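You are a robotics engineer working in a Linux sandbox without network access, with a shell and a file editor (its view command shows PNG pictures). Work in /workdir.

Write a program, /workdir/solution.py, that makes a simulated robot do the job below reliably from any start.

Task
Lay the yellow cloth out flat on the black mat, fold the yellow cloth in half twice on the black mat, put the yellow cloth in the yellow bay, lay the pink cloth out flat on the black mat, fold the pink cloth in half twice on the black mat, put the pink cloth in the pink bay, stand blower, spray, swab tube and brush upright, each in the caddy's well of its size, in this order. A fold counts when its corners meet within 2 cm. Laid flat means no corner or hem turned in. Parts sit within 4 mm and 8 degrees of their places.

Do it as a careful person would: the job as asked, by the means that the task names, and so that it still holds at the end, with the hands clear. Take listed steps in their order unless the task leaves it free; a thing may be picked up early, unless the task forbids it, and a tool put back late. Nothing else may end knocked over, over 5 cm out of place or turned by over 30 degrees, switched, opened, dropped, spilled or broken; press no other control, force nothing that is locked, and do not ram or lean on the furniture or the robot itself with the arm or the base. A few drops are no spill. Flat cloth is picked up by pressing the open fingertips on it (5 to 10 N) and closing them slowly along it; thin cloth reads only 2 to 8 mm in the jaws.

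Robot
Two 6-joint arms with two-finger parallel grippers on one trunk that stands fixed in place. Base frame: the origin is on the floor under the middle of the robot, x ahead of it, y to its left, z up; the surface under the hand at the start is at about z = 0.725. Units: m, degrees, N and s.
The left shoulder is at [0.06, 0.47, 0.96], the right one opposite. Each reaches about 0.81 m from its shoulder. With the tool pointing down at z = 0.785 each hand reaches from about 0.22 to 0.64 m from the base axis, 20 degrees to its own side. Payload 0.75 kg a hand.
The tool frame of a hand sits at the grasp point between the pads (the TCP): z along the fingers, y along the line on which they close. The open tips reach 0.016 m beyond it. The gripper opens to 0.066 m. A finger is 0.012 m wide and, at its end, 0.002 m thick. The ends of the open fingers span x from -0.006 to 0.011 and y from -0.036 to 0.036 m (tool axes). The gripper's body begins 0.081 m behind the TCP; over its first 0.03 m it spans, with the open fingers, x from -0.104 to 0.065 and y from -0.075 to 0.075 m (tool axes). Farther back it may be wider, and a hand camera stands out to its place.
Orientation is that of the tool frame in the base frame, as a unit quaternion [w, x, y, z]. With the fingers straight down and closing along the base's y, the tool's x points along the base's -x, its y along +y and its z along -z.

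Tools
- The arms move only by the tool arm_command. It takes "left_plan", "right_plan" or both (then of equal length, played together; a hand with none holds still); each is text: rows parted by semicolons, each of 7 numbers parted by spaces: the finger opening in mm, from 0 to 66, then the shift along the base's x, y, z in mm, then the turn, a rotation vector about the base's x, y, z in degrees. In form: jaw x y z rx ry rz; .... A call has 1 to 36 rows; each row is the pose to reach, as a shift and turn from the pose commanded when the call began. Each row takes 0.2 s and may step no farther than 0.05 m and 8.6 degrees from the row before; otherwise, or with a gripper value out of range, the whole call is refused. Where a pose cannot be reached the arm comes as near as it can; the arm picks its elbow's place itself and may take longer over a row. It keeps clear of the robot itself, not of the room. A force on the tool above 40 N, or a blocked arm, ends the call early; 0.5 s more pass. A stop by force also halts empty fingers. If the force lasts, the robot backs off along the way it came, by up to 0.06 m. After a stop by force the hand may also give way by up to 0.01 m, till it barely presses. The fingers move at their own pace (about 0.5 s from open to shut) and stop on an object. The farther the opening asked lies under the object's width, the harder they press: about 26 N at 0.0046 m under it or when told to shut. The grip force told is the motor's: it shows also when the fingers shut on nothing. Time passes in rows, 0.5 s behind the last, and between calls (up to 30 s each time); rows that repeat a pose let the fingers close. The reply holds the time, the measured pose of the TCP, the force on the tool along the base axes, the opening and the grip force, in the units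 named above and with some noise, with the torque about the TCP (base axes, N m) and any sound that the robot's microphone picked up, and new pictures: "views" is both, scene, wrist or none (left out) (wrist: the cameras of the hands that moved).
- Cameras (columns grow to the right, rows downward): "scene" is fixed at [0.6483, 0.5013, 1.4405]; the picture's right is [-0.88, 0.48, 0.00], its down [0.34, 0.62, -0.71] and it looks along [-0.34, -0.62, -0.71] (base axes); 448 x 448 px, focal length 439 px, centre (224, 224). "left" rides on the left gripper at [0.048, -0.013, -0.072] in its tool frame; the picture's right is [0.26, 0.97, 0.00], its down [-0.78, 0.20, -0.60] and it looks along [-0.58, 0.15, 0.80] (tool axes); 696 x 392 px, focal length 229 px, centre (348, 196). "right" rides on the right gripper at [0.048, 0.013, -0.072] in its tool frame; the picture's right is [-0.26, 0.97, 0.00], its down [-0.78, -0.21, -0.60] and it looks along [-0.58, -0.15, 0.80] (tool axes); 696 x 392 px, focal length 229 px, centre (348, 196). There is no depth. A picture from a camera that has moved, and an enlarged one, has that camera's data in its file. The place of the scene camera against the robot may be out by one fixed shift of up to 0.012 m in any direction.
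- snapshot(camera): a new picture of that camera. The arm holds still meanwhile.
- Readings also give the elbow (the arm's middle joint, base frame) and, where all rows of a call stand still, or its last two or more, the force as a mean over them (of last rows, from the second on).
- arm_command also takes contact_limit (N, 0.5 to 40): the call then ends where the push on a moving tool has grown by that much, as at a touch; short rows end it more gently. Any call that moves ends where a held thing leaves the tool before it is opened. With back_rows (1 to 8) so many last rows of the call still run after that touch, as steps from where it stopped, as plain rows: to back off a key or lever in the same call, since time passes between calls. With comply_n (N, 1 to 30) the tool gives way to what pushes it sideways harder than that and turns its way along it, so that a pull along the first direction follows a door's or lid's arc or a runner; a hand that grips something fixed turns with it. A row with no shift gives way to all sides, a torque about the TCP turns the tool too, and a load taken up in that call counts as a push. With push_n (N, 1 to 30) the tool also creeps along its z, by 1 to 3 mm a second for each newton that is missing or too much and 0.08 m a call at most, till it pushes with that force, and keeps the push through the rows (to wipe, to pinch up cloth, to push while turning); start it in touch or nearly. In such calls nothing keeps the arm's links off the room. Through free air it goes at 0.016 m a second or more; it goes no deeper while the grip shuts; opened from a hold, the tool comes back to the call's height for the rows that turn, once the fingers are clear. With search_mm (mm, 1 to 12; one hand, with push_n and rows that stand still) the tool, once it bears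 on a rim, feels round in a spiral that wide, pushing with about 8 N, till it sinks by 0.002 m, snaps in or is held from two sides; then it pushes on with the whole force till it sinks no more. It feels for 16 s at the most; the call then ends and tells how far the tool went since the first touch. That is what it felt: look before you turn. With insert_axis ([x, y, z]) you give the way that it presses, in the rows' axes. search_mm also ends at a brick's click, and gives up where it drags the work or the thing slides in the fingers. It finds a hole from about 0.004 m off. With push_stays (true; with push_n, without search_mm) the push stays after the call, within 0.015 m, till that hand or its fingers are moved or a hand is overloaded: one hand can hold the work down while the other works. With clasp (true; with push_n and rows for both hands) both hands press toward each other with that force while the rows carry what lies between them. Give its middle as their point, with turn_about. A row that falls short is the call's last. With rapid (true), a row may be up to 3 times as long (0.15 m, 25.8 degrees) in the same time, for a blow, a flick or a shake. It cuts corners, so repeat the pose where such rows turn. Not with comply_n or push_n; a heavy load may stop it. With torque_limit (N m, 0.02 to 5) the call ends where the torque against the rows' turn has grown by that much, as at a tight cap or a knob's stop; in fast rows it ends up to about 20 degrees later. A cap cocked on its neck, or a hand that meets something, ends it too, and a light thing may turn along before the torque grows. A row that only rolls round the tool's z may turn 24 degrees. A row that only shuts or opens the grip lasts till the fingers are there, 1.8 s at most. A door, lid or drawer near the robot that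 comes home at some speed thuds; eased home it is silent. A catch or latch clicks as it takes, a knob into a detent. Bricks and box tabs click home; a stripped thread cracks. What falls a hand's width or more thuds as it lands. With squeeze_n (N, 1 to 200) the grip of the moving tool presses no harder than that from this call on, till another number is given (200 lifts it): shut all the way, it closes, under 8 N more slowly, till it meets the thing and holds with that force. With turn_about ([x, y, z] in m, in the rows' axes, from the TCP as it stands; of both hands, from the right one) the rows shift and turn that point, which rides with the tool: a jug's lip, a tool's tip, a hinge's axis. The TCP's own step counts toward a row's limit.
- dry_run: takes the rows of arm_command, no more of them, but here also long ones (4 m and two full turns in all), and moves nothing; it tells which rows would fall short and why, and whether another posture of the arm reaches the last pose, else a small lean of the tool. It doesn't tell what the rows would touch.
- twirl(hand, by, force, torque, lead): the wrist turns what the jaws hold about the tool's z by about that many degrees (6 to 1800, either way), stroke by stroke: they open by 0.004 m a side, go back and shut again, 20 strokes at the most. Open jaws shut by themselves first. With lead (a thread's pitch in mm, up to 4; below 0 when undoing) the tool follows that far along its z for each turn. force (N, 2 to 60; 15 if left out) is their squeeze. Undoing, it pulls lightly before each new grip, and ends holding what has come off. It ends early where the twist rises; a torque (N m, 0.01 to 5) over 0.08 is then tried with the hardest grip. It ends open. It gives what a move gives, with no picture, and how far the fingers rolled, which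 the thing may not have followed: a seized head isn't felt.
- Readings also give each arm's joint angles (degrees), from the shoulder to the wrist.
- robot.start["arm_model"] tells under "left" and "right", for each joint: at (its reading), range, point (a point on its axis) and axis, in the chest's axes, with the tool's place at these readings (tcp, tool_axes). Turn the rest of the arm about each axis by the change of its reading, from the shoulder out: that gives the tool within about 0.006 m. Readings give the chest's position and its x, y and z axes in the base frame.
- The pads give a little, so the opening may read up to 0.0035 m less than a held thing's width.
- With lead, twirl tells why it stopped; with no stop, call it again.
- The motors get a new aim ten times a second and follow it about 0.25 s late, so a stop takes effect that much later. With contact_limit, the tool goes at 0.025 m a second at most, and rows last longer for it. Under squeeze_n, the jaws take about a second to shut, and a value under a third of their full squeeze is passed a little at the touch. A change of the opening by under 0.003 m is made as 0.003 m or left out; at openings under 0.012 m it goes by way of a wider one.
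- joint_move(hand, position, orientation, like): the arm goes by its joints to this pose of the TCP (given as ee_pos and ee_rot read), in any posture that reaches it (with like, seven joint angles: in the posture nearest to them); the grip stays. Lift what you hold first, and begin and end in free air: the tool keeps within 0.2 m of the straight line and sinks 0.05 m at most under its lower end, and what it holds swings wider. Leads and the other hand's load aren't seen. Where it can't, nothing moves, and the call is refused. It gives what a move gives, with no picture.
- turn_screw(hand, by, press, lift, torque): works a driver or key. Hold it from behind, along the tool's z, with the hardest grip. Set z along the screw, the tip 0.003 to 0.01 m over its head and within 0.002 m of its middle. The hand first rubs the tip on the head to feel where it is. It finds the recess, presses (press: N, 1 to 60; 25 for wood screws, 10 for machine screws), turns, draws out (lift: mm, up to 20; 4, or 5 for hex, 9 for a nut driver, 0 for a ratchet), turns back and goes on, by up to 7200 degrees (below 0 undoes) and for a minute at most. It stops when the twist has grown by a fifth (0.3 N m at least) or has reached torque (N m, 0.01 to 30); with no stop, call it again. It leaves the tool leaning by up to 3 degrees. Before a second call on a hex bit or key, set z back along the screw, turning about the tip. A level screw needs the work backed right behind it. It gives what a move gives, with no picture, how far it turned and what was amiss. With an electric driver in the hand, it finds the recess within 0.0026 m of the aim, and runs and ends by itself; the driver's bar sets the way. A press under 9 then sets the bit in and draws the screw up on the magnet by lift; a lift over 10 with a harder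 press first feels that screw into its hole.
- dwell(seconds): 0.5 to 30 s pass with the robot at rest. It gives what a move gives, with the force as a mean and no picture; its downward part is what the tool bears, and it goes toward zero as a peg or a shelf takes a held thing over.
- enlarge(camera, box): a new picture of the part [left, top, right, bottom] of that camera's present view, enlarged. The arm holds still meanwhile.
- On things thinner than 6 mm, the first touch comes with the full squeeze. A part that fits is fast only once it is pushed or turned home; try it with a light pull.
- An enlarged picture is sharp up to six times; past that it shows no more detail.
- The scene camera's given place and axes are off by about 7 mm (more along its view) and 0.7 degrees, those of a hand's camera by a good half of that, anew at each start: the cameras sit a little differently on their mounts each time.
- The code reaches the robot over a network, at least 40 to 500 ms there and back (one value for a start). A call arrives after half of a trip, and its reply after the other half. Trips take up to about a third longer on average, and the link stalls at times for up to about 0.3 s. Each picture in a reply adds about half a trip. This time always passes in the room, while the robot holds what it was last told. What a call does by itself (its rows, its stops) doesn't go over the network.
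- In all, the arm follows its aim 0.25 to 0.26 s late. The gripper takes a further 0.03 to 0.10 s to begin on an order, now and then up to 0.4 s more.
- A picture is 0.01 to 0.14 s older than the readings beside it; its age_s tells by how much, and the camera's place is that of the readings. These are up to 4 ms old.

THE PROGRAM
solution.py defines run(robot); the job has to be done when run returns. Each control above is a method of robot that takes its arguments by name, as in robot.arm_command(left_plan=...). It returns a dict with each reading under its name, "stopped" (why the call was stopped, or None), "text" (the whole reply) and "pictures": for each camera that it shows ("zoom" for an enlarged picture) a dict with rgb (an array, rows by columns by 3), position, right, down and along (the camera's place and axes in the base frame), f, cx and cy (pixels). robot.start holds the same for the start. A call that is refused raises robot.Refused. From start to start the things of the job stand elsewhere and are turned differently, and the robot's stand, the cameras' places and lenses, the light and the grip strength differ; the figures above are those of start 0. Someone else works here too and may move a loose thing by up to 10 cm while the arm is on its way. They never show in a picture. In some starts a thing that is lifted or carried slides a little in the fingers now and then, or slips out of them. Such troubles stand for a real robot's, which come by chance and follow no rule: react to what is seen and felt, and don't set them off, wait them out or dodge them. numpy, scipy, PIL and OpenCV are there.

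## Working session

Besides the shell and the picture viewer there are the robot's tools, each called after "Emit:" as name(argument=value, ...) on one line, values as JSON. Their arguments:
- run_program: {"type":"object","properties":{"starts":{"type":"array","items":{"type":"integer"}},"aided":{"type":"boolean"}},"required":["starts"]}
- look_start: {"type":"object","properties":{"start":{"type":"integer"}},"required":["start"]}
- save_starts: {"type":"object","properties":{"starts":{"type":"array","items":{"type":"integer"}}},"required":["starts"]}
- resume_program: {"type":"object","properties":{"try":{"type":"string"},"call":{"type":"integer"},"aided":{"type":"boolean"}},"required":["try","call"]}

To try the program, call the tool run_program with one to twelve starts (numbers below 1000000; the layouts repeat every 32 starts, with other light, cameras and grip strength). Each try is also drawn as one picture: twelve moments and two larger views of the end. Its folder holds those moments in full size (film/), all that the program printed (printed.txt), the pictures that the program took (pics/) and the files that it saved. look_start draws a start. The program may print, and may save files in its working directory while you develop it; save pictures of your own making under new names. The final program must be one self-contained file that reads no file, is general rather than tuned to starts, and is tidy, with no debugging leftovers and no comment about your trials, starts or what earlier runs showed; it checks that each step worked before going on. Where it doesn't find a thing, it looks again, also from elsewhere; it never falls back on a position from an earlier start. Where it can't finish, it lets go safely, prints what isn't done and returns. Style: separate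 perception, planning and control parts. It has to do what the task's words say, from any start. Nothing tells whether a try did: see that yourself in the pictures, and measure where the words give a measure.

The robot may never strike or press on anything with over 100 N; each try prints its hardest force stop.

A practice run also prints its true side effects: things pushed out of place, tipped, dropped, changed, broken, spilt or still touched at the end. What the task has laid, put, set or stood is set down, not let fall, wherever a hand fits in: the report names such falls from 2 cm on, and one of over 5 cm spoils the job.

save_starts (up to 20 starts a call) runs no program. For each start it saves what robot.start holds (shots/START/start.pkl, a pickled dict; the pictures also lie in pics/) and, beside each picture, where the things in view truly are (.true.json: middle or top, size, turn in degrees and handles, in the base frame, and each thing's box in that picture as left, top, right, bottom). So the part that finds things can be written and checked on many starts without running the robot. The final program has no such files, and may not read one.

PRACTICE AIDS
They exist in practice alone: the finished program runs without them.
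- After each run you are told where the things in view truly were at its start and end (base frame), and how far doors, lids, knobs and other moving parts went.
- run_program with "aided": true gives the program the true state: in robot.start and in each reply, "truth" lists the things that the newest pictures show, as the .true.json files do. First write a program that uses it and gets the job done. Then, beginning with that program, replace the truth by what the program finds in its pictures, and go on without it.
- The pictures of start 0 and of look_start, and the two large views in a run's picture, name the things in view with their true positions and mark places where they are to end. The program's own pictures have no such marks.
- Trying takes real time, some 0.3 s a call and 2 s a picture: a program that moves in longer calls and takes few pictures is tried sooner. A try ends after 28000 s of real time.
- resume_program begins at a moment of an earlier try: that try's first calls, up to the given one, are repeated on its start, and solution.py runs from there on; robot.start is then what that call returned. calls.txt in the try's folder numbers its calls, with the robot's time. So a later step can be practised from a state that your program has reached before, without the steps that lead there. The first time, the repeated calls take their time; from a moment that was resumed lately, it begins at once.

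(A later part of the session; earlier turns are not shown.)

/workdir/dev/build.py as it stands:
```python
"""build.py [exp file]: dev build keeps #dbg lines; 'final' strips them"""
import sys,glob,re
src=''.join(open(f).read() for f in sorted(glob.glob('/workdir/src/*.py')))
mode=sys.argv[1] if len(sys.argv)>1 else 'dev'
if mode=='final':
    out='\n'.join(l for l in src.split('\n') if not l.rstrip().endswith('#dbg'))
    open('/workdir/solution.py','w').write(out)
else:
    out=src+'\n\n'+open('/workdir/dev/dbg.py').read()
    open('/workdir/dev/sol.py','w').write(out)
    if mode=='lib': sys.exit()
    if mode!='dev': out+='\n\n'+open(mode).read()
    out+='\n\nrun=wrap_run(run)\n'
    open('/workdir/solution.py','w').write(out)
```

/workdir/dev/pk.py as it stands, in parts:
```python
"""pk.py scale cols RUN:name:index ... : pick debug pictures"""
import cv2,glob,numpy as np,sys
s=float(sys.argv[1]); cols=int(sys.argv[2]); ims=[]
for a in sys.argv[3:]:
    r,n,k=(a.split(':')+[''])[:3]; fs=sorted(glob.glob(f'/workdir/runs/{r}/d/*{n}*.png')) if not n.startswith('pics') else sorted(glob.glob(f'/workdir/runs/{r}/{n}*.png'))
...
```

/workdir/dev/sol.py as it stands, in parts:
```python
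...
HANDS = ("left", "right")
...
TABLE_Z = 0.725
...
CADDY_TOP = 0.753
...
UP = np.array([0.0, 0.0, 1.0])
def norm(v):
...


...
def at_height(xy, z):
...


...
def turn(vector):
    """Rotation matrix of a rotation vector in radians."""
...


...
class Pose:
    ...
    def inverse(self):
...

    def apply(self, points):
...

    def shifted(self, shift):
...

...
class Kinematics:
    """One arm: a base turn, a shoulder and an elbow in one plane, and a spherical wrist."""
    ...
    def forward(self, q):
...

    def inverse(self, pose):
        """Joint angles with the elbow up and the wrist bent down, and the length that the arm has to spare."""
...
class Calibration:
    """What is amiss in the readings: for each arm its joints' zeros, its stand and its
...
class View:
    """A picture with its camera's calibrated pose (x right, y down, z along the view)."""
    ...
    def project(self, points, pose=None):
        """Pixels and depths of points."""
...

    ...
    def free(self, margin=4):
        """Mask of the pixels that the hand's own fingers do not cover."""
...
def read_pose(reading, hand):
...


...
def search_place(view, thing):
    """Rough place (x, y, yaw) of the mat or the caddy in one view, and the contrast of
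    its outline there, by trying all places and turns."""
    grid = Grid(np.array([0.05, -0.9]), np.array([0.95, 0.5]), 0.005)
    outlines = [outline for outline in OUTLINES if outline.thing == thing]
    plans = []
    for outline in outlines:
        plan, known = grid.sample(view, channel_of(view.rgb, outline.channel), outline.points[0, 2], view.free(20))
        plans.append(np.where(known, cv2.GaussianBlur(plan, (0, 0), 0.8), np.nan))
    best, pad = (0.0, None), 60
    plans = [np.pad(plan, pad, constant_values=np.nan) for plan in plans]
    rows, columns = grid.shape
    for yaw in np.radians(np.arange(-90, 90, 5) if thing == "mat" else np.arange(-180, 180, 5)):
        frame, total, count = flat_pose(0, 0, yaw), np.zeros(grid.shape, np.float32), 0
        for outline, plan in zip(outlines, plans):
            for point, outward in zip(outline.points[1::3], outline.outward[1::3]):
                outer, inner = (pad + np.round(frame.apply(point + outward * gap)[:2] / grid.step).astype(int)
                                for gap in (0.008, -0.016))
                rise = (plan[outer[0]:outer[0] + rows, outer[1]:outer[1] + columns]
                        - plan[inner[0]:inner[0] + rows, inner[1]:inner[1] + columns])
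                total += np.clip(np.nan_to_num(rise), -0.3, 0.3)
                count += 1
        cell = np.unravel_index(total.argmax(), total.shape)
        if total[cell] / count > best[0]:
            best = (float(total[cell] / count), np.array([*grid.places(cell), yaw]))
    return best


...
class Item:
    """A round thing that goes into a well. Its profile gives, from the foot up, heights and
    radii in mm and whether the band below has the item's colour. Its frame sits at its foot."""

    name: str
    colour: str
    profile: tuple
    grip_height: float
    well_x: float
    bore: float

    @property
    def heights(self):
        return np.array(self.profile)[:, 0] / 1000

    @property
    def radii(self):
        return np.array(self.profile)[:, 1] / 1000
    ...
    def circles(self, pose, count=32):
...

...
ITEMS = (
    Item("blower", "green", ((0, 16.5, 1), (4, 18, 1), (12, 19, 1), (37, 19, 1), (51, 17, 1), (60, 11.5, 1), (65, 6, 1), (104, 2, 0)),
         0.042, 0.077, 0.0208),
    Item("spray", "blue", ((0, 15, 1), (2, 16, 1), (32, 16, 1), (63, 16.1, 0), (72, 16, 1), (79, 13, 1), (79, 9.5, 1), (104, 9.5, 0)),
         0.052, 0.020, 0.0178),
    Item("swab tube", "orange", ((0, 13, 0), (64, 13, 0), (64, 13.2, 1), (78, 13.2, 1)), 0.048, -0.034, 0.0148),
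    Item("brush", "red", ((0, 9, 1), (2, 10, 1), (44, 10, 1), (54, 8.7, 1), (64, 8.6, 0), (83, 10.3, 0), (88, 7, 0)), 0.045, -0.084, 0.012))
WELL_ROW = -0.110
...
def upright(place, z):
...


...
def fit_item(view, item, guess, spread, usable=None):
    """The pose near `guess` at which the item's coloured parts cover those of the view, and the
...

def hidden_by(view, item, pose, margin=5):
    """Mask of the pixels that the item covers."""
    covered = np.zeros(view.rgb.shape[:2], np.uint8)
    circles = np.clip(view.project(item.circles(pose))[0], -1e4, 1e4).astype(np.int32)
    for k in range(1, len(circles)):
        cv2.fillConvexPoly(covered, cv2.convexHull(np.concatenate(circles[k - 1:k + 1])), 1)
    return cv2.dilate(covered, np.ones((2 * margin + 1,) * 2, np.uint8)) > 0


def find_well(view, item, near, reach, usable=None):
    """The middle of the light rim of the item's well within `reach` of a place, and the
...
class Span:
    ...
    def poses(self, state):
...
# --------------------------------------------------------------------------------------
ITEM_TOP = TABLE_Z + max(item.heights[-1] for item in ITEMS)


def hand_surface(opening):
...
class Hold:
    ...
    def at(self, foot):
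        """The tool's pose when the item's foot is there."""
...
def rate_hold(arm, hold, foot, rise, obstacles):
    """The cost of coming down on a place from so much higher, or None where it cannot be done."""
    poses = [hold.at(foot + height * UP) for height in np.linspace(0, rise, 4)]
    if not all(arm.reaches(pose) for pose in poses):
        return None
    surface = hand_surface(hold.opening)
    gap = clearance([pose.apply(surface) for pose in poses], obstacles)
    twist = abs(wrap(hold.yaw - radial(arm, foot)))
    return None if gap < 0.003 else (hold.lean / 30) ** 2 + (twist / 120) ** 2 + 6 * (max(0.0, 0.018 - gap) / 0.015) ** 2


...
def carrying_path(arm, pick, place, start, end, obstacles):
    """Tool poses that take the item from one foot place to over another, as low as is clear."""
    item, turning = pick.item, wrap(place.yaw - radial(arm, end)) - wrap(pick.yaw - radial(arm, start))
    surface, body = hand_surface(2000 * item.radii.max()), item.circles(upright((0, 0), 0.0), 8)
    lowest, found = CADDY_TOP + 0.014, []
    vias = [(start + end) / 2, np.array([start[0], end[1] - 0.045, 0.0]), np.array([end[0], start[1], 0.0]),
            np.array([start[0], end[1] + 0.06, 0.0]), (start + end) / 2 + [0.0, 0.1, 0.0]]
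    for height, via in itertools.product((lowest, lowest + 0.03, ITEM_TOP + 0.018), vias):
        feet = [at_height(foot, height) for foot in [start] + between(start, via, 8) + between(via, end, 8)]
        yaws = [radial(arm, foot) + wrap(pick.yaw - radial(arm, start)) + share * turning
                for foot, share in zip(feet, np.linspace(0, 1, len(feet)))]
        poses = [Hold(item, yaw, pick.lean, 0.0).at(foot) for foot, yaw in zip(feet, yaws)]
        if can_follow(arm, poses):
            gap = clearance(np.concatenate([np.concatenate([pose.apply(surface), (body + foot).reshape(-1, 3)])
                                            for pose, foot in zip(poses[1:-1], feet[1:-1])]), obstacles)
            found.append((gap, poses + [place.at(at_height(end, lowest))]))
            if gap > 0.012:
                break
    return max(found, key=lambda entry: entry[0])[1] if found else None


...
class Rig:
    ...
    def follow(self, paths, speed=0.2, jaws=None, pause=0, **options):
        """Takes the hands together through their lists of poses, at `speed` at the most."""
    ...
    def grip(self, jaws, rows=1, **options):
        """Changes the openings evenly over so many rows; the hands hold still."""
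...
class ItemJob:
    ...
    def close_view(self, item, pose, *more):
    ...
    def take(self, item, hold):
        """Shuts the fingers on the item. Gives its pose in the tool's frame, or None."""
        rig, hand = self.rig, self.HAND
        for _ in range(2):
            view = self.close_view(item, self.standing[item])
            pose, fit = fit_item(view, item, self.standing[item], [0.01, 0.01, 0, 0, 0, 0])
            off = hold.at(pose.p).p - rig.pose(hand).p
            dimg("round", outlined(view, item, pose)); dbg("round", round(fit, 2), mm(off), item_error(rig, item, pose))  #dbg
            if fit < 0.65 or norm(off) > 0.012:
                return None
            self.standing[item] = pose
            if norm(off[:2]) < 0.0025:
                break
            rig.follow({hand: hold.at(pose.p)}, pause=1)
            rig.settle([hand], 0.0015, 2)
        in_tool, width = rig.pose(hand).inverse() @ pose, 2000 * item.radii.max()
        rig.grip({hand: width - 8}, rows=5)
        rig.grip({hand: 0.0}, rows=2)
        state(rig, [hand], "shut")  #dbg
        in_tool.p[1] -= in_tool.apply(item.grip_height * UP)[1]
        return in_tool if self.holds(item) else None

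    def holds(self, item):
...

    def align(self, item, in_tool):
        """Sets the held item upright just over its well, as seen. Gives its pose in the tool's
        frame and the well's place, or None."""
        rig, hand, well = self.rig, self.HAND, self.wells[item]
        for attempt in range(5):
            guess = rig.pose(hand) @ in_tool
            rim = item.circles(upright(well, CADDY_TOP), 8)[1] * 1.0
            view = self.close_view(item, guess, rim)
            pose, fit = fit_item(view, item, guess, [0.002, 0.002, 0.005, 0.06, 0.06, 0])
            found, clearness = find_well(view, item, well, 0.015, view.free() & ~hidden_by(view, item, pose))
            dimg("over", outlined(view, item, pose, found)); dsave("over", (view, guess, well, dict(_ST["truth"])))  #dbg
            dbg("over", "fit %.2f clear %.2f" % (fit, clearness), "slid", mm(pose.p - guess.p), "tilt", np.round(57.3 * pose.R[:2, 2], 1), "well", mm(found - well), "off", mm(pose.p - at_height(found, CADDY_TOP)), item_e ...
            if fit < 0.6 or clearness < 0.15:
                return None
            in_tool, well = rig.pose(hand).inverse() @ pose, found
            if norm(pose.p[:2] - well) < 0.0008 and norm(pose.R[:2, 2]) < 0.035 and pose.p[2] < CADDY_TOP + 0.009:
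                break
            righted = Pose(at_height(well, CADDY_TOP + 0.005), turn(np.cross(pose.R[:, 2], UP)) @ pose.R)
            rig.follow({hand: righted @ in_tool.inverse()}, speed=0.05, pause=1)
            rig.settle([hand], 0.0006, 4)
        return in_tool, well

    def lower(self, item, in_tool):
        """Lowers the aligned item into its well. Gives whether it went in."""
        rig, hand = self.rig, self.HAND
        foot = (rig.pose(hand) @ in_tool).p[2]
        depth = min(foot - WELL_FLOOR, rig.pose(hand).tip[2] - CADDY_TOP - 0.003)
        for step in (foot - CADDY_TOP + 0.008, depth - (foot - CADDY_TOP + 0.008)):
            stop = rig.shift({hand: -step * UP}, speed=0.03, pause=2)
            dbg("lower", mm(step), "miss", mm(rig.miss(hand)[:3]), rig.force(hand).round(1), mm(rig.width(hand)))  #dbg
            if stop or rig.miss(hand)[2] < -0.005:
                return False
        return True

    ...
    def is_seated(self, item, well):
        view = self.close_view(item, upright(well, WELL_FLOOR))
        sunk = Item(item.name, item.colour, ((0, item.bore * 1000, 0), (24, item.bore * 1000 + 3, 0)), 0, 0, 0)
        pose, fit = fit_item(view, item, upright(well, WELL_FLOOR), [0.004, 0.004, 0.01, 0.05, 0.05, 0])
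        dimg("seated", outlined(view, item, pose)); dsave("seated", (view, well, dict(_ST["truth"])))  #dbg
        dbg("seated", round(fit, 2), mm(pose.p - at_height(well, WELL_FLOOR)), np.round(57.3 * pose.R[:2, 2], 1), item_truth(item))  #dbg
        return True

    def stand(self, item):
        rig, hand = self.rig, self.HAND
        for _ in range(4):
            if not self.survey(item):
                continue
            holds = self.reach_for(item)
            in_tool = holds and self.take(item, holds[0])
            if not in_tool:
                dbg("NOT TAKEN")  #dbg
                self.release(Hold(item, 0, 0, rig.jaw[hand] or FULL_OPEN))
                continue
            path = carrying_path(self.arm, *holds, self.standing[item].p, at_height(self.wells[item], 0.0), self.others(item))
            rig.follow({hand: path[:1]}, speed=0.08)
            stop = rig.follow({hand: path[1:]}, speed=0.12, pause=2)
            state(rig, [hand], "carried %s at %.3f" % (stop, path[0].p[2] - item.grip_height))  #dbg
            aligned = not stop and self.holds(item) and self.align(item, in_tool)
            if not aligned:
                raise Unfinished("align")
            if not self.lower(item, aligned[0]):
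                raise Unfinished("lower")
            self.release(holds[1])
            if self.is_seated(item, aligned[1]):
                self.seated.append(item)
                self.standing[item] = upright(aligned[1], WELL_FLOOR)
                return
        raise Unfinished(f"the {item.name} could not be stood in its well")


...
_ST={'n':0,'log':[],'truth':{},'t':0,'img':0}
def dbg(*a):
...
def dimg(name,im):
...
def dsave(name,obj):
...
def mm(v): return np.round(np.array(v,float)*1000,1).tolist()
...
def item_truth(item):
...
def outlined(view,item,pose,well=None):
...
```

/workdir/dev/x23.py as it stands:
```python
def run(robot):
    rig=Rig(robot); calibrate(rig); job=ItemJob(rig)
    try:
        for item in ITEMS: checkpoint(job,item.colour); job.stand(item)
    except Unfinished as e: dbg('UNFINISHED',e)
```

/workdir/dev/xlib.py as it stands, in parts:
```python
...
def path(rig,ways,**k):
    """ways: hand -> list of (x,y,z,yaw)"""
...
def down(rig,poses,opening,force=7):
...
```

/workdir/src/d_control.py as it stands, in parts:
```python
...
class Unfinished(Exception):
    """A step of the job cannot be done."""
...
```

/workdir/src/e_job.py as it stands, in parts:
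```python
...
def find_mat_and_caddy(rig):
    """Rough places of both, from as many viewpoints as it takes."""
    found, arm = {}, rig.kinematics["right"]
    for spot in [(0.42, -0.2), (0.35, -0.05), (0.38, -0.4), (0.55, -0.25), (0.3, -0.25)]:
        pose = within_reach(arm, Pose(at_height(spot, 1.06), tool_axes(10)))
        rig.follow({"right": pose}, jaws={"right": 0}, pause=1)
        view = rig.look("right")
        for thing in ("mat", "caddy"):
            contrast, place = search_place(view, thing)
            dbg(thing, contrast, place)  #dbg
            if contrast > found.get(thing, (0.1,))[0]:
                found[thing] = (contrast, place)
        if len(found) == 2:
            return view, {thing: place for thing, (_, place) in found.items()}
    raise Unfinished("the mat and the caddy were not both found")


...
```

View /workdir/view/a.png

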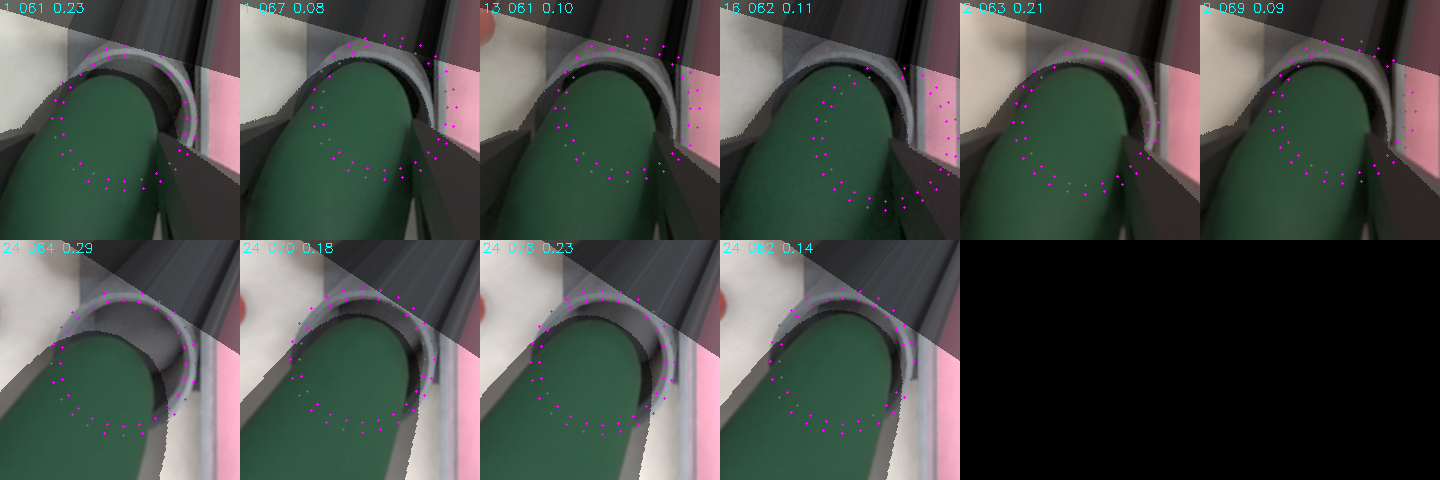

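```bash
cd /workdir && python3 - <<'E'
p='src/b_perception.py'; s=open(p).read()
s=s.replace('''                outer, inner = (pad + np.round(frame.apply(point + outward * gap)[:2] / grid.step).astype(int)
                                for gap in (0.008, -0.016))
                rise = (plan[outer[0]:outer[0] + rows, outer[1]:outer[1] + columns]
                        - plan[inner[0]:inner[0] + rows, inner[1]:inner[1] + columns])
''','''                cells = (pad + np.round(frame.apply(point + outward * gap)[:2] / grid.step).astype(int) for gap in (-0.016, 0.006, 0.035))
                inner, outer, beyond = (plan[row:row + rows, column:column + columns] for row, column in cells)
                rise = outer - (inner if thing == "mat" else np.fmax(np.fmax(inner, beyond), 0.0))
''')
open(p,'w').write(s)
p='src/b_perception3.py'; s=open(p).read()
s=s.replace("def hidden_by(view, item, pose, margin=5):","def hidden_by(view, item, pose, margin=2):")
s=s.replace('''    grip_height: float
    well_x: float''','''    grip_height: float
    squeeze: float
    well_x: float''').replace("0.042, 0.077, 0.0208","0.042, 12.0, 0.077, 0.0208").replace("0.052, 0.020,","0.052, 25.0, 0.020,").replace("0.048, -0.034","0.048, 20.0, -0.034").replace("0.045, -0.084","0.045, 25.0, -0.084")
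open(p,'w').write(s)
p='src/c_planning3.py'; s=open(p).read()
s=s.replace('''    return None if gap < 0.003 else (hold.lean / 30) ** 2 + (twist / 120) ** 2 + 6 * (max(0.0, 0.018 - gap) / 0.015) ** 2
''','''    straight_wrist = max(0.0, 35 - np.degrees(arm.inverse(poses[0])[0][4]))
    cost = (hold.lean / 30) ** 2 + (twist / 120) ** 2 + 6 * (max(0.0, 0.018 - gap) / 0.015) ** 2 + (straight_wrist / 15) ** 2
    return cost if gap > 0.003 else None
''')
s=s.replace("place.at(at_height(end, lowest))","place.at(at_height(end, SIGHTING_HEIGHT))").replace("ITEM_TOP = TABLE_Z + max(item.heights[-1] for item in ITEMS)\n","ITEM_TOP = TABLE_Z + max(item.heights[-1] for item in ITEMS)\nSIGHTING_HEIGHT = CADDY_TOP + 0.028\n").replace("lowest, found = CADDY_TOP + 0.014, []","lowest, found = CADDY_TOP + 0.02, []")
s+='''

def run_up(arm, pose):
    """A pose a little over another, from which every joint moves the way it does in going on down."""
    above = arm.inverse(pose.shifted(0.012 * UP))[0]
    return arm.forward(above + np.sign(above - arm.inverse(pose)[0] + 1e-9) * np.radians([0.5, 0.5, 1.0, 1.0, 1.0, 1.0]))
'''
open(p,'w').write(s)
p='src/e_job3.py'; s=open(p).read()
old=s[s.index('    def align(self'):s.index('    def lower(self')]
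s=s.replace(old,'''    def sight(self, item, in_tool):
        """Looks past the held item at its well. Gives its pose in the tool's frame and the well's place, or None."""
        rig, well = self.rig, self.wells[item]
        guess = rig.pose(self.HAND) @ in_tool
        view = self.close_view(item, guess, item.circles(upright(well, CADDY_TOP), 8)[1])
        pose, fit = fit_item(view, item, guess, [0.002, 0.002, 0.005, 0.03, 0.03, 0])
        found, clearness = find_well(view, item, well, 0.012, view.free(2) & ~hidden_by(view, item, pose))
        dimg("over", outlined(view, item, pose, found)); dsave("over", (view, guess, well, dict(_ST["truth"])))  #dbg
        dbg("over", "fit %.2f clear %.2f" % (fit, clearness), "slid", mm(pose.p - guess.p), "tilt", np.round(57.3 * pose.R[:2, 2], 1), "well", mm(found - well), "off", mm(pose.p - at_height(found, CADDY_TOP)), item_truth(item))  #dbg
        return (rig.pose(self.HAND).inverse() @ pose, found) if fit > 0.6 and clearness > 0.15 else None

    def home_in(self, in_tool, well):
        """Brings the item's foot just over the well's rim. Each try comes the same way, so that
        the joints' friction holds the hand back alike and can be trimmed away."""
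        rig, hand = self.rig, self.HAND
        held = rig.pose(hand) @ in_tool
        goal = Pose(at_height(well, CADDY_TOP + 0.005), turn(np.cross(held.R[:, 2], UP)) @ held.R) @ in_tool.inverse()
        for _ in range(5):
            rig.follow({hand: [run_up(self.arm, goal), goal]}, speed=0.04, pause=2)
            miss = (goal @ in_tool).p - (rig.pose(hand) @ in_tool).p
            dbg("home", mm(miss), np.round(57.3 * rig.miss(hand)[3:], 1))  #dbg
            if norm(miss[:2]) < 0.0008 and abs(miss[2]) < 0.003:
                break
            rig.trim[hand][:3] += 0.85 * miss

''')
s=s.replace("rig.grip({hand: width - 8}, rows=5)","rig.grip({hand: width + 4}, rows=2)").replace("rig.grip({hand: 0.0}, rows=2)","rig.grip({hand: 0.0}, squeeze_n=item.squeeze)\n        rig.grip({hand: 0.0}, rows=2)")
s=s.replace("self.holds(item) and self.align(item, in_tool)","self.holds(item) and self.sight(item, in_tool)").replace('''            if not self.lower(item, aligned[0]):''','''            self.home_in(*aligned)
            dbg("homed", item_truth(item))  #dbg
            if not self.lower(item, aligned[0]):''')
s=s.replace('''        sunk = Item(item.name, item.colour, ((0, item.bore * 1000, 0), (24, item.bore * 1000 + 3, 0)), 0, 0, 0)
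''','')
open(p,'w').write(s)
E
python3 dev/build.py dev/x23.py; cat > dev/t10.py <<'E'
import sys,pickle,glob; sys.path.insert(0,'/workdir/dev')
from sol import *
import json
st=pickle.load(open('shots/0/start.pkl','rb')); kin={h:Kinematics(st['arm_model'][h],np.array(st['chest position'])) for h in HANDS}
for r in sorted(glob.glob('runs/04[346]_*')):
    L=pickle.load(open(r+'/log.pkl','rb')); rep=[x for x in L if x[0]==2][0][3]
    pic=json.load(open(r+'/pics/003_right.json')); pic['rgb']=cv2.imread(r+'/pics/003_right.png')[...,::-1].copy()
    if 'cx' not in pic: print(pic.keys()); break
    v=View(pic,'right',Calibration(kin,st),rep); c,p=search_place(v,'caddy'); print(r,'%.2f'%c,p)
E
python3 dev/t10.py
```

```text
Traceback (most recent call last):
  File "/workdir/dev/t10.py", line 7, in <module>
    pic=json.load(open(r+'/pics/003_right.json')); pic['rgb']=cv2.imread(r+'/pics/003_right.png')[...,::-1].copy()
                  ~~~~^^^^^^^^^^^^^^^^^^^^^^^^^^
FileNotFoundError: [Errno 2] No such file or directory: 'runs/043_start300/pics/003_right.json'
```

```bash
cd /workdir && ls runs/043_start300/pics | head -8; python3 - <<'E'
p='dev/t10.py'; s=open(p).read()
s=s.replace("pic=json.load(open(r+'/pics/003_right.json')); pic['rgb']=cv2.imread(r+'/pics/003_right.png')[...,::-1].copy()\n    if 'cx' not in pic: print(pic.keys()); break",
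"""cal=Calibration(kin,st); cp=read_pose(rep,'right')@cal.in_tool['right']; pic=dict(st['pictures']['right'],position=cp.p,right=cp.R[:,0],down=cp.R[:,1],along=cp.R[:,2]); pic['rgb']=cv2.imread(r+'/pics/003_right.png')[...,::-1].copy()""")
open(p,'w').write(s)
E
python3 dev/t10.py
```

```text
000_left.json
000_left.png
000_right.json
000_right.png
000_scene.json
000_scene.png
004_right.json
004_right.png[ WARN:0@0.362] global loadsave.cpp:275 findDecoder imread_('runs/043_start300/pics/003_right.png'): can't open/read file: check file path/integrity
Traceback (most recent call last):
  File "/workdir/dev/t10.py", line 7, in <module>
    cal=Calibration(kin,st); cp=read_pose(rep,'right')@cal.in_tool['right']; pic=dict(st['pictures']['right'],position=cp.p,right=cp.R[:,0],down=cp.R[:,1],along=cp.R[:,2]); pic['rgb']=cv2.imread(r+'/pics/003_right.png')[...,::-1].copy()
                                                                                                                                                                                        ~~~~~~~~~~~~~~~~~~~~~~~~~~~~~~~~~~~^^^^^^^^^^
TypeError: 'NoneType' object is not subscriptable
```

```bash
cd /workdir && sed -i "s#cv2.imread(r+'/pics/003_right.png')#cv2.imread(sorted(glob.glob(r+'/pics/*_right.png'))[1])#" dev/t10.py && python3 dev/t10.py
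```

```text
runs/043_start300 0.13 [ 0.485 -0.39   0.   ]
runs/043_start301 0.17 [ 0.425  -0.365  -0.0873]
runs/043_start302 0.16 [ 0.485 -0.44   0.   ]
runs/043_start303 0.12 [ 0.47  -0.365  0.   ]
runs/043_start304 0.13 [ 0.485 -0.39   0.   ]
runs/043_start305 0.14 [ 0.475  -0.385  -0.0873]
runs/044_start0 0.13 [ 0.46 -0.36  0.  ]
runs/044_start1 0.08 [ 0.475 -0.345  0.   ]
runs/044_start2 0.11 [ 0.475 -0.355  0.   ]
runs/044_start3 0.12 [ 0.505 -0.4    0.   ]
runs/046_start1 0.08 [ 0.475 -0.345  0.   ]
runs/046_start13 0.17 [ 0.435  -0.365  -0.0873]
runs/046_start16 0.12 [ 0.475 -0.385  0.   ]
runs/046_start2 0.11 [ 0.475 -0.355  0.   ]
runs/046_start24 0.12 [ 0.475 -0.365  0.   ]
runs/046_start31 0.10 [ 0.475 -0.355  0.   ]
```

```bash
cd /workdir && python3 - <<'E'
p='dev/t10.py'; s=open(p).read()
s=s.replace("print(r,'%.2f'%c,p)","""u=v.project(np.array([[p[0]+a,p[1]+b,0.73] for a in (-.2,.2) for b in (-.12,.12)]))[0]; cv2.fillConvexPoly(v.rgb,cv2.convexHull(u.astype(np.int32)),(60,60,60)); print(r[-8:],'%.2f'%c,'false %.3f'%search_place(v,'caddy')[0],end=' | ')""")
open(p,'w').write(s)
E
python3 dev/t10.py
```

```text
start300 0.13 false 0.022 | start301 0.17 false 0.043 | start302 0.16 false 0.024 | start303 0.12 false 0.026 | start304 0.13 false 0.022 | start305 0.14 false 0.024 | 4_start0 0.13 false 0.045 | 4_start1 0.08 false 0.044 | 4_start2 0.11 false 0.035 | 4_start3 0.12 false 0.024 | 6_start1 0.08 false 0.045 | _start13 0.17 false 0.023 | _start16 0.12 false 0.022 | 6_start2 0.11 false 0.037 | _start24 0.12 false 0.024 | _start31 0.10 false 0.039 | 
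```

```bash
cd /workdir && python3 - <<'E'
p='src/e_job.py'; s=open(p).read()
s=s.replace('''            if contrast > found.get(thing, (0.1,))[0]:
                found[thing] = (contrast, place)
        if len(found) == 2:
            return view, {thing: place for thing, (_, place) in found.items()}
    raise Unfinished("the mat and the caddy were not both found")
''','''            if contrast > found.get(thing, (0.065,))[0]:
                found[thing] = (contrast, place)
        if sum(contrast > 0.1 for contrast, _ in found.values()) == 2:
            break
    if len(found) < 2:
        raise Unfinished("the mat and the caddy were not both found")
    return view, {thing: place for thing, (_, place) in found.items()}
''')
open(p,'w').write(s)
E
python3 dev/build.py dev/x23.py
```

```text
(no output)
```

Emit:
run_program(starts=[1,13,24,31], aided=true)

```text
start 1: the program ran to its end; ended at 244 s after 183 calls; force stops 0; side effects: none; picture: runs/047_start1/film.png
truly, at the start (base frame, m): yellow cloth middle [0.483, 0.14, 0.74], its own corners [[0.381, 0.099, 0.726], [0.451, 0.147, 0.726], [0.557, 0.076, 0.727], [0.478, 0.23, 0.727]], 29% lying open; black mat top [0.45, -0.1, 0.727], turned -90.0 degrees; yellow bay top [0.396, -0.37, 0.729], turned -90.0 degrees; pink cloth middle [0.42, 0.264, 0.741], its own corners [[0.429, 0.337, 0.726], [0.504, 0.282, 0.726], [0.403, 0.32, 0.729], [0.329, 0.294, 0.726]], 27% lying open; pink bay top [0.564, -0.37, 0.729], turned -90.0 degrees; air blower middle [0.328, -0.587, 0.777], turned 1.0 degrees; screen spray middle [0.409, -0.572, 0.777], turned 152.0 degrees; swab tube middle [0.717, -0.471, 0.764], turned -161.0 degrees; dusting brush middle [0.51, -0.543, 0.769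], turned -119.0 degrees; cleaning caddy middle [0.48, -0.395, 0.739], turned -90.0 degrees
truly, at the end (base frame, m): yellow cloth middle [0.483, 0.14, 0.74], its own corners [[0.381, 0.099, 0.726], [0.451, 0.147, 0.726], [0.557, 0.076, 0.727], [0.478, 0.23, 0.727]], 29% lying open; black mat top [0.45, -0.1, 0.727], turned -90.0 degrees; pink cloth middle [0.42, 0.264, 0.741], its own corners [[0.429, 0.337, 0.726], [0.504, 0.282, 0.726], [0.403, 0.32, 0.729], [0.329, 0.294, 0.726]], 27% lying open; air blower middle [0.557, -0.481, 0.781], turned 9.0 degrees; screen spray middle [0.5, -0.482, 0.781], turned 166.0 degrees; swab tube middle [0.717, -0.471, 0.764], turned -161.0 degrees; dusting brush middle [0.51, -0.543, 0.769], turned -119.0 degrees; array drive middle [0.365, 0.501, 0.783], turned -90.0 degrees; array drive middle [0.365, 0.473, 0.783], turned -90.0 degrees; array drive middle [0.365, 0.529, 0.783], turned -90.0 degrees; array drive middle [0.365, 0.557, 0.783], turned -90.0 degrees; cleaning caddy middle [0.48, -0.396, 0.739], turned -90.0 degrees; drive rack middle [0.365, 0.515, 0.74], turned -90.0 degrees; memory module middle [0.484, 0.459, 0.748], turned -90.0 degrees; memory module middle [0.484, 0.541, 0.748], turned -90.0 degrees; controller card middle [0.518, 0.538, 0.76], turned -90.0 degrees

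start 13: the program ran to its end; ended at 169 s after 122 calls; force stops 0; side effects: kit swabs is still touched; picture: runs/047_start13/film.png
truly, at the start (base frame, m): yellow cloth middle [0.433, 0.14, 0.74], its own corners [[0.331, 0.099, 0.726], [0.401, 0.147, 0.726], [0.507, 0.076, 0.727], [0.428, 0.23, 0.727]], 29% lying open; black mat top [0.4, -0.1, 0.727], turned -90.0 degrees; yellow bay top [0.346, -0.37, 0.729], turned -90.0 degrees; pink cloth middle [0.37, 0.263, 0.741], its own corners [[0.379, 0.337, 0.726], [0.454, 0.282, 0.726], [0.353, 0.32, 0.729], [0.279, 0.294, 0.726]], 27% lying open; pink bay top [0.514, -0.37, 0.729], turned -90.0 degrees; air blower middle [0.326, -0.569, 0.777], turned 165.0 degrees; screen spray middle [0.449, -0.595, 0.777], turned -116.0 degrees; swab tube middle [0.551, -0.581, 0.764], turned -5.0 degrees; dusting brush middle [0.481, -0.538, 0.769], turned -103.0 degrees; cleaning caddy middle [0.43, -0.396, 0.739], turned -90.0 degrees
truly, at the end (base frame, m): yellow cloth middle [0.433, 0.14, 0.74], its own corners [[0.331, 0.099, 0.726], [0.401, 0.147, 0.726], [0.507, 0.076, 0.727], [0.428, 0.23, 0.727]], 29% lying open; black mat top [0.4, -0.1, 0.727], turned -90.0 degrees; yellow bay top [0.346, -0.37, 0.729], turned -90.0 degrees; pink cloth middle [0.37, 0.263, 0.741], its own corners [[0.379, 0.337, 0.726], [0.454, 0.282, 0.726], [0.353, 0.32, 0.729], [0.279, 0.294, 0.726]], 27% lying open; pink bay top [0.514, -0.37, 0.729], turned -90.0 degrees; air blower middle [0.507, -0.482, 0.781], turned -177.0 degrees; screen spray middle [0.449, -0.482, 0.781], turned -100.0 degrees; swab tube middle [0.399, -0.476, 0.792], turned 6.0 degrees; dusting brush middle [0.481, -0.538,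 0.769], turned -103.0 degrees; cleaning caddy middle [0.43, -0.396, 0.739], turned -90.0 degrees; array drive middle [0.315, 0.473, 0.783], turned -90.0 degrees; drive rack middle [0.315, 0.515, 0.74], turned -90.0 degrees

start 24: the program ran to its end; ended at 342 s after 233 calls; force stops 0; side effects: none; picture: runs/047_start24/film.png
truly, at the start (base frame, m): yellow cloth middle [0.483, 0.14, 0.74], its own corners [[0.381, 0.099, 0.726], [0.451, 0.147, 0.726], [0.557, 0.076, 0.727], [0.478, 0.23, 0.727]], 29% lying open; black mat top [0.45, -0.1, 0.727], turned -90.0 degrees; yellow bay top [0.396, -0.37, 0.729], turned -90.0 degrees; pink cloth middle [0.42, 0.263, 0.741], its own corners [[0.429, 0.337, 0.726], [0.504, 0.282, 0.726], [0.403, 0.32, 0.729], [0.329, 0.294, 0.726]], 27% lying open; pink bay top [0.564, -0.37, 0.729], turned -90.0 degrees; air blower middle [0.734, -0.514, 0.777], turned 102.0 degrees; screen spray middle [0.416, -0.557, 0.777], turned -119.0 degrees; swab tube middle [0.325, -0.594, 0.764], turned -63.0 degrees; dusting brush middle [0.556, -0.551, 0.769], turned -80.0 degrees; cleaning caddy middle [0.48, -0.396, 0.739], turned -90.0 degrees
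truly, at the end (base frame, m): yellow cloth middle [0.483, 0.14, 0.74], its own corners [[0.381, 0.099, 0.726], [0.451, 0.147, 0.726], [0.557, 0.076, 0.727], [0.478, 0.23, 0.727]], 29% lying open; black mat top [0.45, -0.1, 0.727], turned -90.0 degrees; pink cloth middle [0.42, 0.263, 0.741], its own corners [[0.429, 0.337, 0.726], [0.504, 0.282, 0.726], [0.403, 0.32, 0.729], [0.329, 0.294, 0.726]], 27% lying open; air blower middle [0.557, -0.481, 0.781], turned 60.0 degrees; screen spray middle [0.5, -0.482, 0.781], turned -107.0 degrees; swab tube middle [0.446, -0.481, 0.768], turned -41.0 degrees; dusting brush middle [0.556, -0.551, 0.769], turned -80.0 degrees; cleaning caddy middle [0.48, -0.396, 0.739], turned -90.0 degrees; array drive middle [0.365, 0.501, 0.783], turned -90.0 degrees; array drive middle [0.365, 0.473, 0.783], turned -90.0 degrees; array drive middle [0.365, 0.529, 0.783], turned -90.0 degrees; array drive middle [0.365, 0.557, 0.783], turned -90.0 degrees; drive rack middle [0.365, 0.515, 0.74], turned -90.0 degrees; memory module middle [0.484, 0.459, 0.748], turned -90.0 degrees; controller card middle [0.518, 0.538, 0.76], turned -90.0 degrees; cooling fan middle [0.562, 0.461, 0.763], turned -90.0 degrees

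start 31: the program ran to its end; ended at 165 s after 125 calls; force stops 0; side effects: kit swabs is still touched; picture: runs/047_start31/film.png
truly, at the start (base frame, m): yellow cloth middle [0.483, 0.14, 0.74], its own corners [[0.381, 0.099, 0.726], [0.451, 0.147, 0.726], [0.557, 0.076, 0.727], [0.478, 0.23, 0.727]], 29% lying open; black mat top [0.45, -0.1, 0.727], turned -90.0 degrees; yellow bay top [0.396, -0.37, 0.729], turned -90.0 degrees; pink cloth middle [0.42, 0.263, 0.741], its own corners [[0.429, 0.337, 0.726], [0.504, 0.282, 0.726], [0.403, 0.32, 0.729], [0.329, 0.294, 0.726]], 27% lying open; pink bay top [0.564, -0.37, 0.729], turned -90.0 degrees; air blower middle [0.472, -0.577, 0.777], turned 167.0 degrees; screen spray middle [0.381, -0.57, 0.777], turned 168.0 degrees; swab tube middle [0.698, -0.529, 0.764], turned 138.0 degrees; dusting brush middle [0.583, -0.535, 0.769], turned -87.0 degrees; cleaning caddy middle [0.48, -0.396, 0.739], turned -90.0 degrees
truly, at the end (base frame, m): yellow cloth middle [0.483, 0.14, 0.74], its own corners [[0.381, 0.099, 0.726], [0.451, 0.147, 0.726], [0.557, 0.076, 0.727], [0.478, 0.23, 0.727]], 29% lying open; black mat top [0.45, -0.1, 0.727], turned -90.0 degrees; yellow bay top [0.396, -0.37, 0.729], turned -90.0 degrees; pink cloth middle [0.42, 0.263, 0.741], its own corners [[0.429, 0.337, 0.726], [0.504, 0.282, 0.726], [0.403, 0.32, 0.729], [0.329, 0.294, 0.726]], 27% lying open; pink bay top [0.564, -0.37, 0.729], turned -90.0 degrees; air blower middle [0.557, -0.482, 0.781], turned 180.0 degrees; screen spray middle [0.499, -0.481, 0.781], turned -176.0 degrees; swab tube middle [0.447, -0.483, 0.829], turned -174.0 degrees; dusting brush middle [0.538, -0.544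, 0.735], turned -79.0 degrees; cleaning caddy middle [0.48, -0.396, 0.739], turned -90.0 degrees; memory module middle [0.484, 0.459, 0.748], turned -90.0 degrees; memory module middle [0.484, 0.541, 0.748], turned -90.0 degrees; controller card middle [0.518, 0.538, 0.76], turned -90.0 degrees; boot stick middle [0.52, 0.458, 0.753], turned -90.0 degrees; cooling fan middle [0.562, 0.461, 0.763], turned -90.0 degrees; cooling fan middle [0.562, 0.539, 0.763], turned -90.0 degrees
```

```bash
cd /workdir && for s in 13 31; do tail -n +5 runs/047_start$s/dbg.txt | grep -v -E "shut|carried|round" | cut -c1-190 | head -44; done; for s in 1 24; do tail -n 7 runs/047_start$s/dbg.txt | cut -c1-190; done
```

```text
[47 65s] survey {'blower': (0.86, [-1, 1]), 'spray': (0.53, [1, 2]), 'swab tube': (0.84, [0, 1])} {'blower': (0.77, [0.0, 0.0])}
[47 65s] holds blower [(-21, 0, 62), (-2, 0, 48)]
[49 68s] hover {'blower': (0.92, [1, 2]), 'spray': (0.87, [3, 1]), 'swab tube': (0.85, [5, 3]), 'brush': (0.0, None)}
[60 82s] over fit 0.94 clear 0.40 slid [2.3, 2.7, -1.1] tilt [-0.4 -0.4] well [1.2, 0.8] off [-0.0, 0.6, 25.1] ('true', [0.0, -1.0], 'foot', 780.0, 'tilt', 0)
[61 84s] home [3.8, -2.0, 5.3] [-0.3 -1.  -0.6]
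[62 87s] home [0.5, 0.7, -0.1] [-0.4 -0.4 -0.5]
[63 90s] home [-0.2, -0.6, 0.4] [-0.3 -0.6 -0.5]
[63 90s] homed ('true', [1.0, -1.0], 'foot', 759.0, 'tilt', 1)
[64 91s] lower 12.6 miss [-0.9, -0.0, 0.0] [ 0.4 -0.   0.7] 32.0
[65 93s] lower 15.7 miss [0.2, -0.0, -0.3] [0.4 0.3 0.6] 32.0
[69 97s] seated 0.95 [0.9, -0.8, -2.3] [-1.6  0. ] ('true', [0.0, -2.0], 'foot', 729.0, 'tilt', 0)
[75 104s] survey {'spray': (0.52, [2, 2]), 'swab tube': (0.86, [0, 1])} {'spray': (0.8, [-1.0, 0.0])}
[75 104s] holds spray [(-18, 0, 56), (-2, 0, 42)]
[77 107s] hover {'spray': (0.76, [1, 2]), 'swab tube': (0.88, [1, 3]), 'brush': (0.25, [5, 7])}
[87 119s] over fit 0.92 clear 0.45 slid [-0.9, 2.9, 1.3] tilt [ 1.1 -0.3] well [0.4, 1.2] off [-0.5, -1.4, 28.8] ('true', [-1.0, -3.0], 'foot', 781.0, 'tilt', 0)
[88 121s] home [0.7, 0.5, -1.5] [-0.2 -0.2 -0.4]
[89 124s] home [0.5, 1.1, 1.1] [-0.  -0.3 -0. ]
[90 126s] home [-0.7, -0.1, -0.9] [-0.  -0.1 -0.4]
[90 126s] homed ('true', [-1.0, -1.0], 'foot', 757.0, 'tilt', 1)
[91 128s] lower 13.9 miss [-0.0, -0.0, -1.2] [ 0.6  0.  -0.2] 30.7
[92 130s] lower 16.0 miss [0.0, 0.2, -1.9] [-0.   0.2  3.1] 30.7
[96 134s] seated 0.85 [3.1, -0.3, -3.8] [-0.5 -0.7] ('true', [-1.0, -2.0], 'foot', 729.0, 'tilt', 0)
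[102 140s] survey {'swab tube': (0.85, [0, 1])} {'swab tube': (0.85, [-1.0, 0.0])}
[102 140s] holds swab tube [(-13, 5, 50), (-2, 5, 36)]
[104 143s] hover {'swab tube': (0.89, [1, 2]), 'brush': (0.0, None)}
[117 158s] over fit 0.61 clear 0.17 slid [-0.0, -1.1, -12.4] tilt [ 0.6 -4.1] well [0.4, 1.6] off [6.6, -4.3, 23.7] ('true', [3.0, -1.0], 'foot', 788.0, 'tilt', 1)
[118 161s] home [-3.1, 1.2, -7.1] [ 0.3  0.5 -0.5]
[119 163s] home [-1.1, -0.3, -1.1] [ 0.2  0.7 -0.2]
[120 166s] home [0.2, -0.1, -0.2] [ 0.2  0.6 -0.6]
[120 166s] homed ('true', [-5.0, 7.0], 'foot', 768.0, 'tilt', 5)
[121 167s] lower 13.2 miss [1.7, -0.3, 0.6] [0.  0.4 0.8] 24.8
[122 169s] lower 16.0 miss [-6.5, 2.6, -9.8] [-1.6 -1.8 20.7] 25.1
[122 169s] UNFINISHED lower
[122 169s] real time 228 cpu 16
[47 64s] survey {'blower': (0.79, [0, 2]), 'swab tube': (0.55, [0, 1])} {'blower': (0.72, [-1.0, 0.0])}
[47 64s] holds blower [(-15, 0, 62), (-2, 0, 48)]
[49 67s] hover {'blower': (0.88, [-1, 2]), 'spray': (0.0, None), 'swab tube': (0.0, None), 'brush': (0.0, None)}
[63 83s] over fit 0.94 clear 0.42 slid [1.9, 2.1, -2.6] tilt [0.1 0.2] well [1.2, 0.4] off [1.5, -2.8, 26.1] ('true', [2.0, -4.0], 'foot', 782.0, 'tilt', 1)
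[64 85s] home [-1.6, 2.6, 2.3] [0.2 0.1 0.1]
[65 88s] home [-0.1, -0.1, 0.8] [0.4 0.1 0.4]
[65 88s] homed ('true', [0.0, -1.0], 'foot', 760.0, 'tilt', 1)
[66 89s] lower 12.2 miss [0.5, -0.2, 0.9] [0.2 0.2 0.7] 32.1
[67 92s] lower 16.0 miss [0.6, -0.0, -0.5] [ 1.1 -0.1  1. ] 32.1
[71 96s] seated 0.95 [0.7, -0.5, -2.0] [-1.5  0. ] ('true', [0.0, -2.0], 'foot', 729.0, 'tilt', 0)
[81 108s] survey {'swab tube': (0.69, [0, 0]), 'spray': (0.52, [-1, 3])} {'spray': (0.82, [-2.0, 0.0])}
[81 108s] holds spray [(-18, 0, 56), (-2, 0, 42)]
[83 110s] hover {'spray': (0.71, [1, 2]), 'swab tube': (0.0, None), 'brush': (0.0, None)}
[95 124s] over fit 0.92 clear 0.42 slid [-2.1, 2.6, -0.9] tilt [ 1.2 -0.3] well [0.8, 0.8] off [-2.0, -1.9, 29.3] ('true', [-3.0, -4.0], 'foot', 783.0, 'tilt', 0)
[96 126s] home [0.1, 2.9, 2.0] [ 0.2 -0.3 -0. ]
[97 129s] home [0.3, -1.0, 0.7] [-0.  -0.3 -0.4]
[98 132s] home [-0.3, -0.7, 0.6] [-0.  -0.1 -0.2]
[98 132s] homed ('true', [-1.0, -1.0], 'foot', 758.0, 'tilt', 1)
[99 133s] lower 12.4 miss [-0.4, -0.5, -0.2] [0.4 0.1 0.4] 30.7
[100 135s] lower 16.0 miss [0.0, -0.6, -1.2] [ 0.8 -0.2  0.5] 30.7
[104 139s] seated 0.85 [2.7, 0.7, -5.1] [-0.7 -0.9] ('true', [-1.0, -1.0], 'foot', 729.0, 'tilt', 0)
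[110 146s] survey {'swab tube': (0.55, [0, 1])} {'swab tube': (0.87, [-2.0, 0.0])}
[110 146s] holds swab tube [(-6, 20, 50), (43, 20, 36)]
[112 148s] hover {'swab tube': (0.87, [0, 1]), 'brush': (0.0, None)}
[125 165s] over fit 0.78 clear 0.14 slid [-3.4, 4.6, -0.9] tilt [0.8 0.4] well [-0.4, 0.8] off [0.6, 2.9, 36.9] ('true', [1.0, -3.0], 'foot', 790.0, 'tilt', 0)
[125 165s] UNFINISHED align
[125 165s] real time 217 cpu 17
[170 229s] survey {'swab tube': (0.55, [0, 0])} {'swab tube': (0.84, [-1.0, -1.0])}
[170 229s] holds swab tube [(0, 20, 50), (43, 20, 36)]
[172 232s] hover {'swab tube': (0.83, [-2, 0]), 'brush': (0.0, None)}
[180 240s] round 0.49 [1.8, -0.3, 0.9] [-2, 0]
[180 240s] NOT TAKEN
[183 244s] UNFINISHED the swab tube could not be stood in its well
[183 244s] real time 294 cpu 23
[205 303s] NOT TAKEN
[228 334s] survey {'brush': (0.48, [1, -15])} {'brush': (0.8, [0.0, 1.0])}
[228 334s] holds brush [(-11, 0, 45), (-2, 0, 31)]
[230 338s] hover {'brush': (0.0, None)}
[230 338s] NOT TAKEN
[233 342s] UNFINISHED the brush could not be stood in its well
[233 342s] real time 404 cpu 28
```

```bash
cd /workdir && python3 dev/pk.py 0.66 3 047_start13:_over:1,2 047_start31:_over:2 047_start1:round:-1 047_start24:hover:-1 047_start24:_over:2 047_start24:seated:2 047_start24:items:-2 047_start13:seated:1; grep -E "over|homed|seated" runs/047_start24/dbg.txt | cut -c1-190 | head -12
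```

```text
[49 73s] hover {'blower': (0.94, [-1, 1]), 'spray': (0.0, None), 'swab tube': (0.0, None), 'brush': (0.0, None)}
[62 90s] over fit 0.94 clear 0.27 slid [1.4, -0.4, -2.2] tilt [-0.4  0.7] well [0.8, 1.6] off [6.7, -4.6, 31.7] ('true', [5.0, -2.0], 'foot', 786.0, 'tilt', 1)
[67 103s] homed ('true', [-2.0, 3.0], 'foot', 759.0, 'tilt', 1)
[73 111s] seated 0.98 [-1.1, -0.1, -0.9] [ 0.5 -0.6] ('true', [0.0, -1.0], 'foot', 729.0, 'tilt', 0)
[81 124s] hover {'spray': (0.79, [1, 2]), 'swab tube': (0.94, [-1, 1]), 'brush': (0.86, [1, 5])}
[83 126s] hover {'spray': (0.8, [0, 2]), 'swab tube': (0.93, [-1, 1]), 'brush': (0.84, [2, 5])}
[95 140s] over fit 0.93 clear 0.46 slid [-1.3, 1.8, 0.9] tilt [ 1.2 -0.8] well [0.0, 0.8] off [0.9, -2.8, 29.5] ('true', [1.0, -5.0], 'foot', 782.0, 'tilt', 0)
[100 153s] homed ('true', [0.0, -1.0], 'foot', 758.0, 'tilt', 1)
[106 161s] seated 0.83 [2.3, 1.2, -3.8] [-0.2 -1.8] ('true', [0.0, -2.0], 'foot', 729.0, 'tilt', 0)
[114 173s] hover {'swab tube': (0.91, [1, 1]), 'brush': (0.0, None)}
[125 186s] over fit 0.72 clear 0.29 slid [2.0, 1.4, -7.9] tilt [ 3.7 -1.3] well [0.8, 0.8] off [-0.3, -1.9, 17.1] ('true', [-2.0, -3.0], 'foot', 779.0, 'tilt', 0)
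[127 191s] homed ('true', [-5.0, 0.0], 'foot', 766.0, 'tilt', 4)
```

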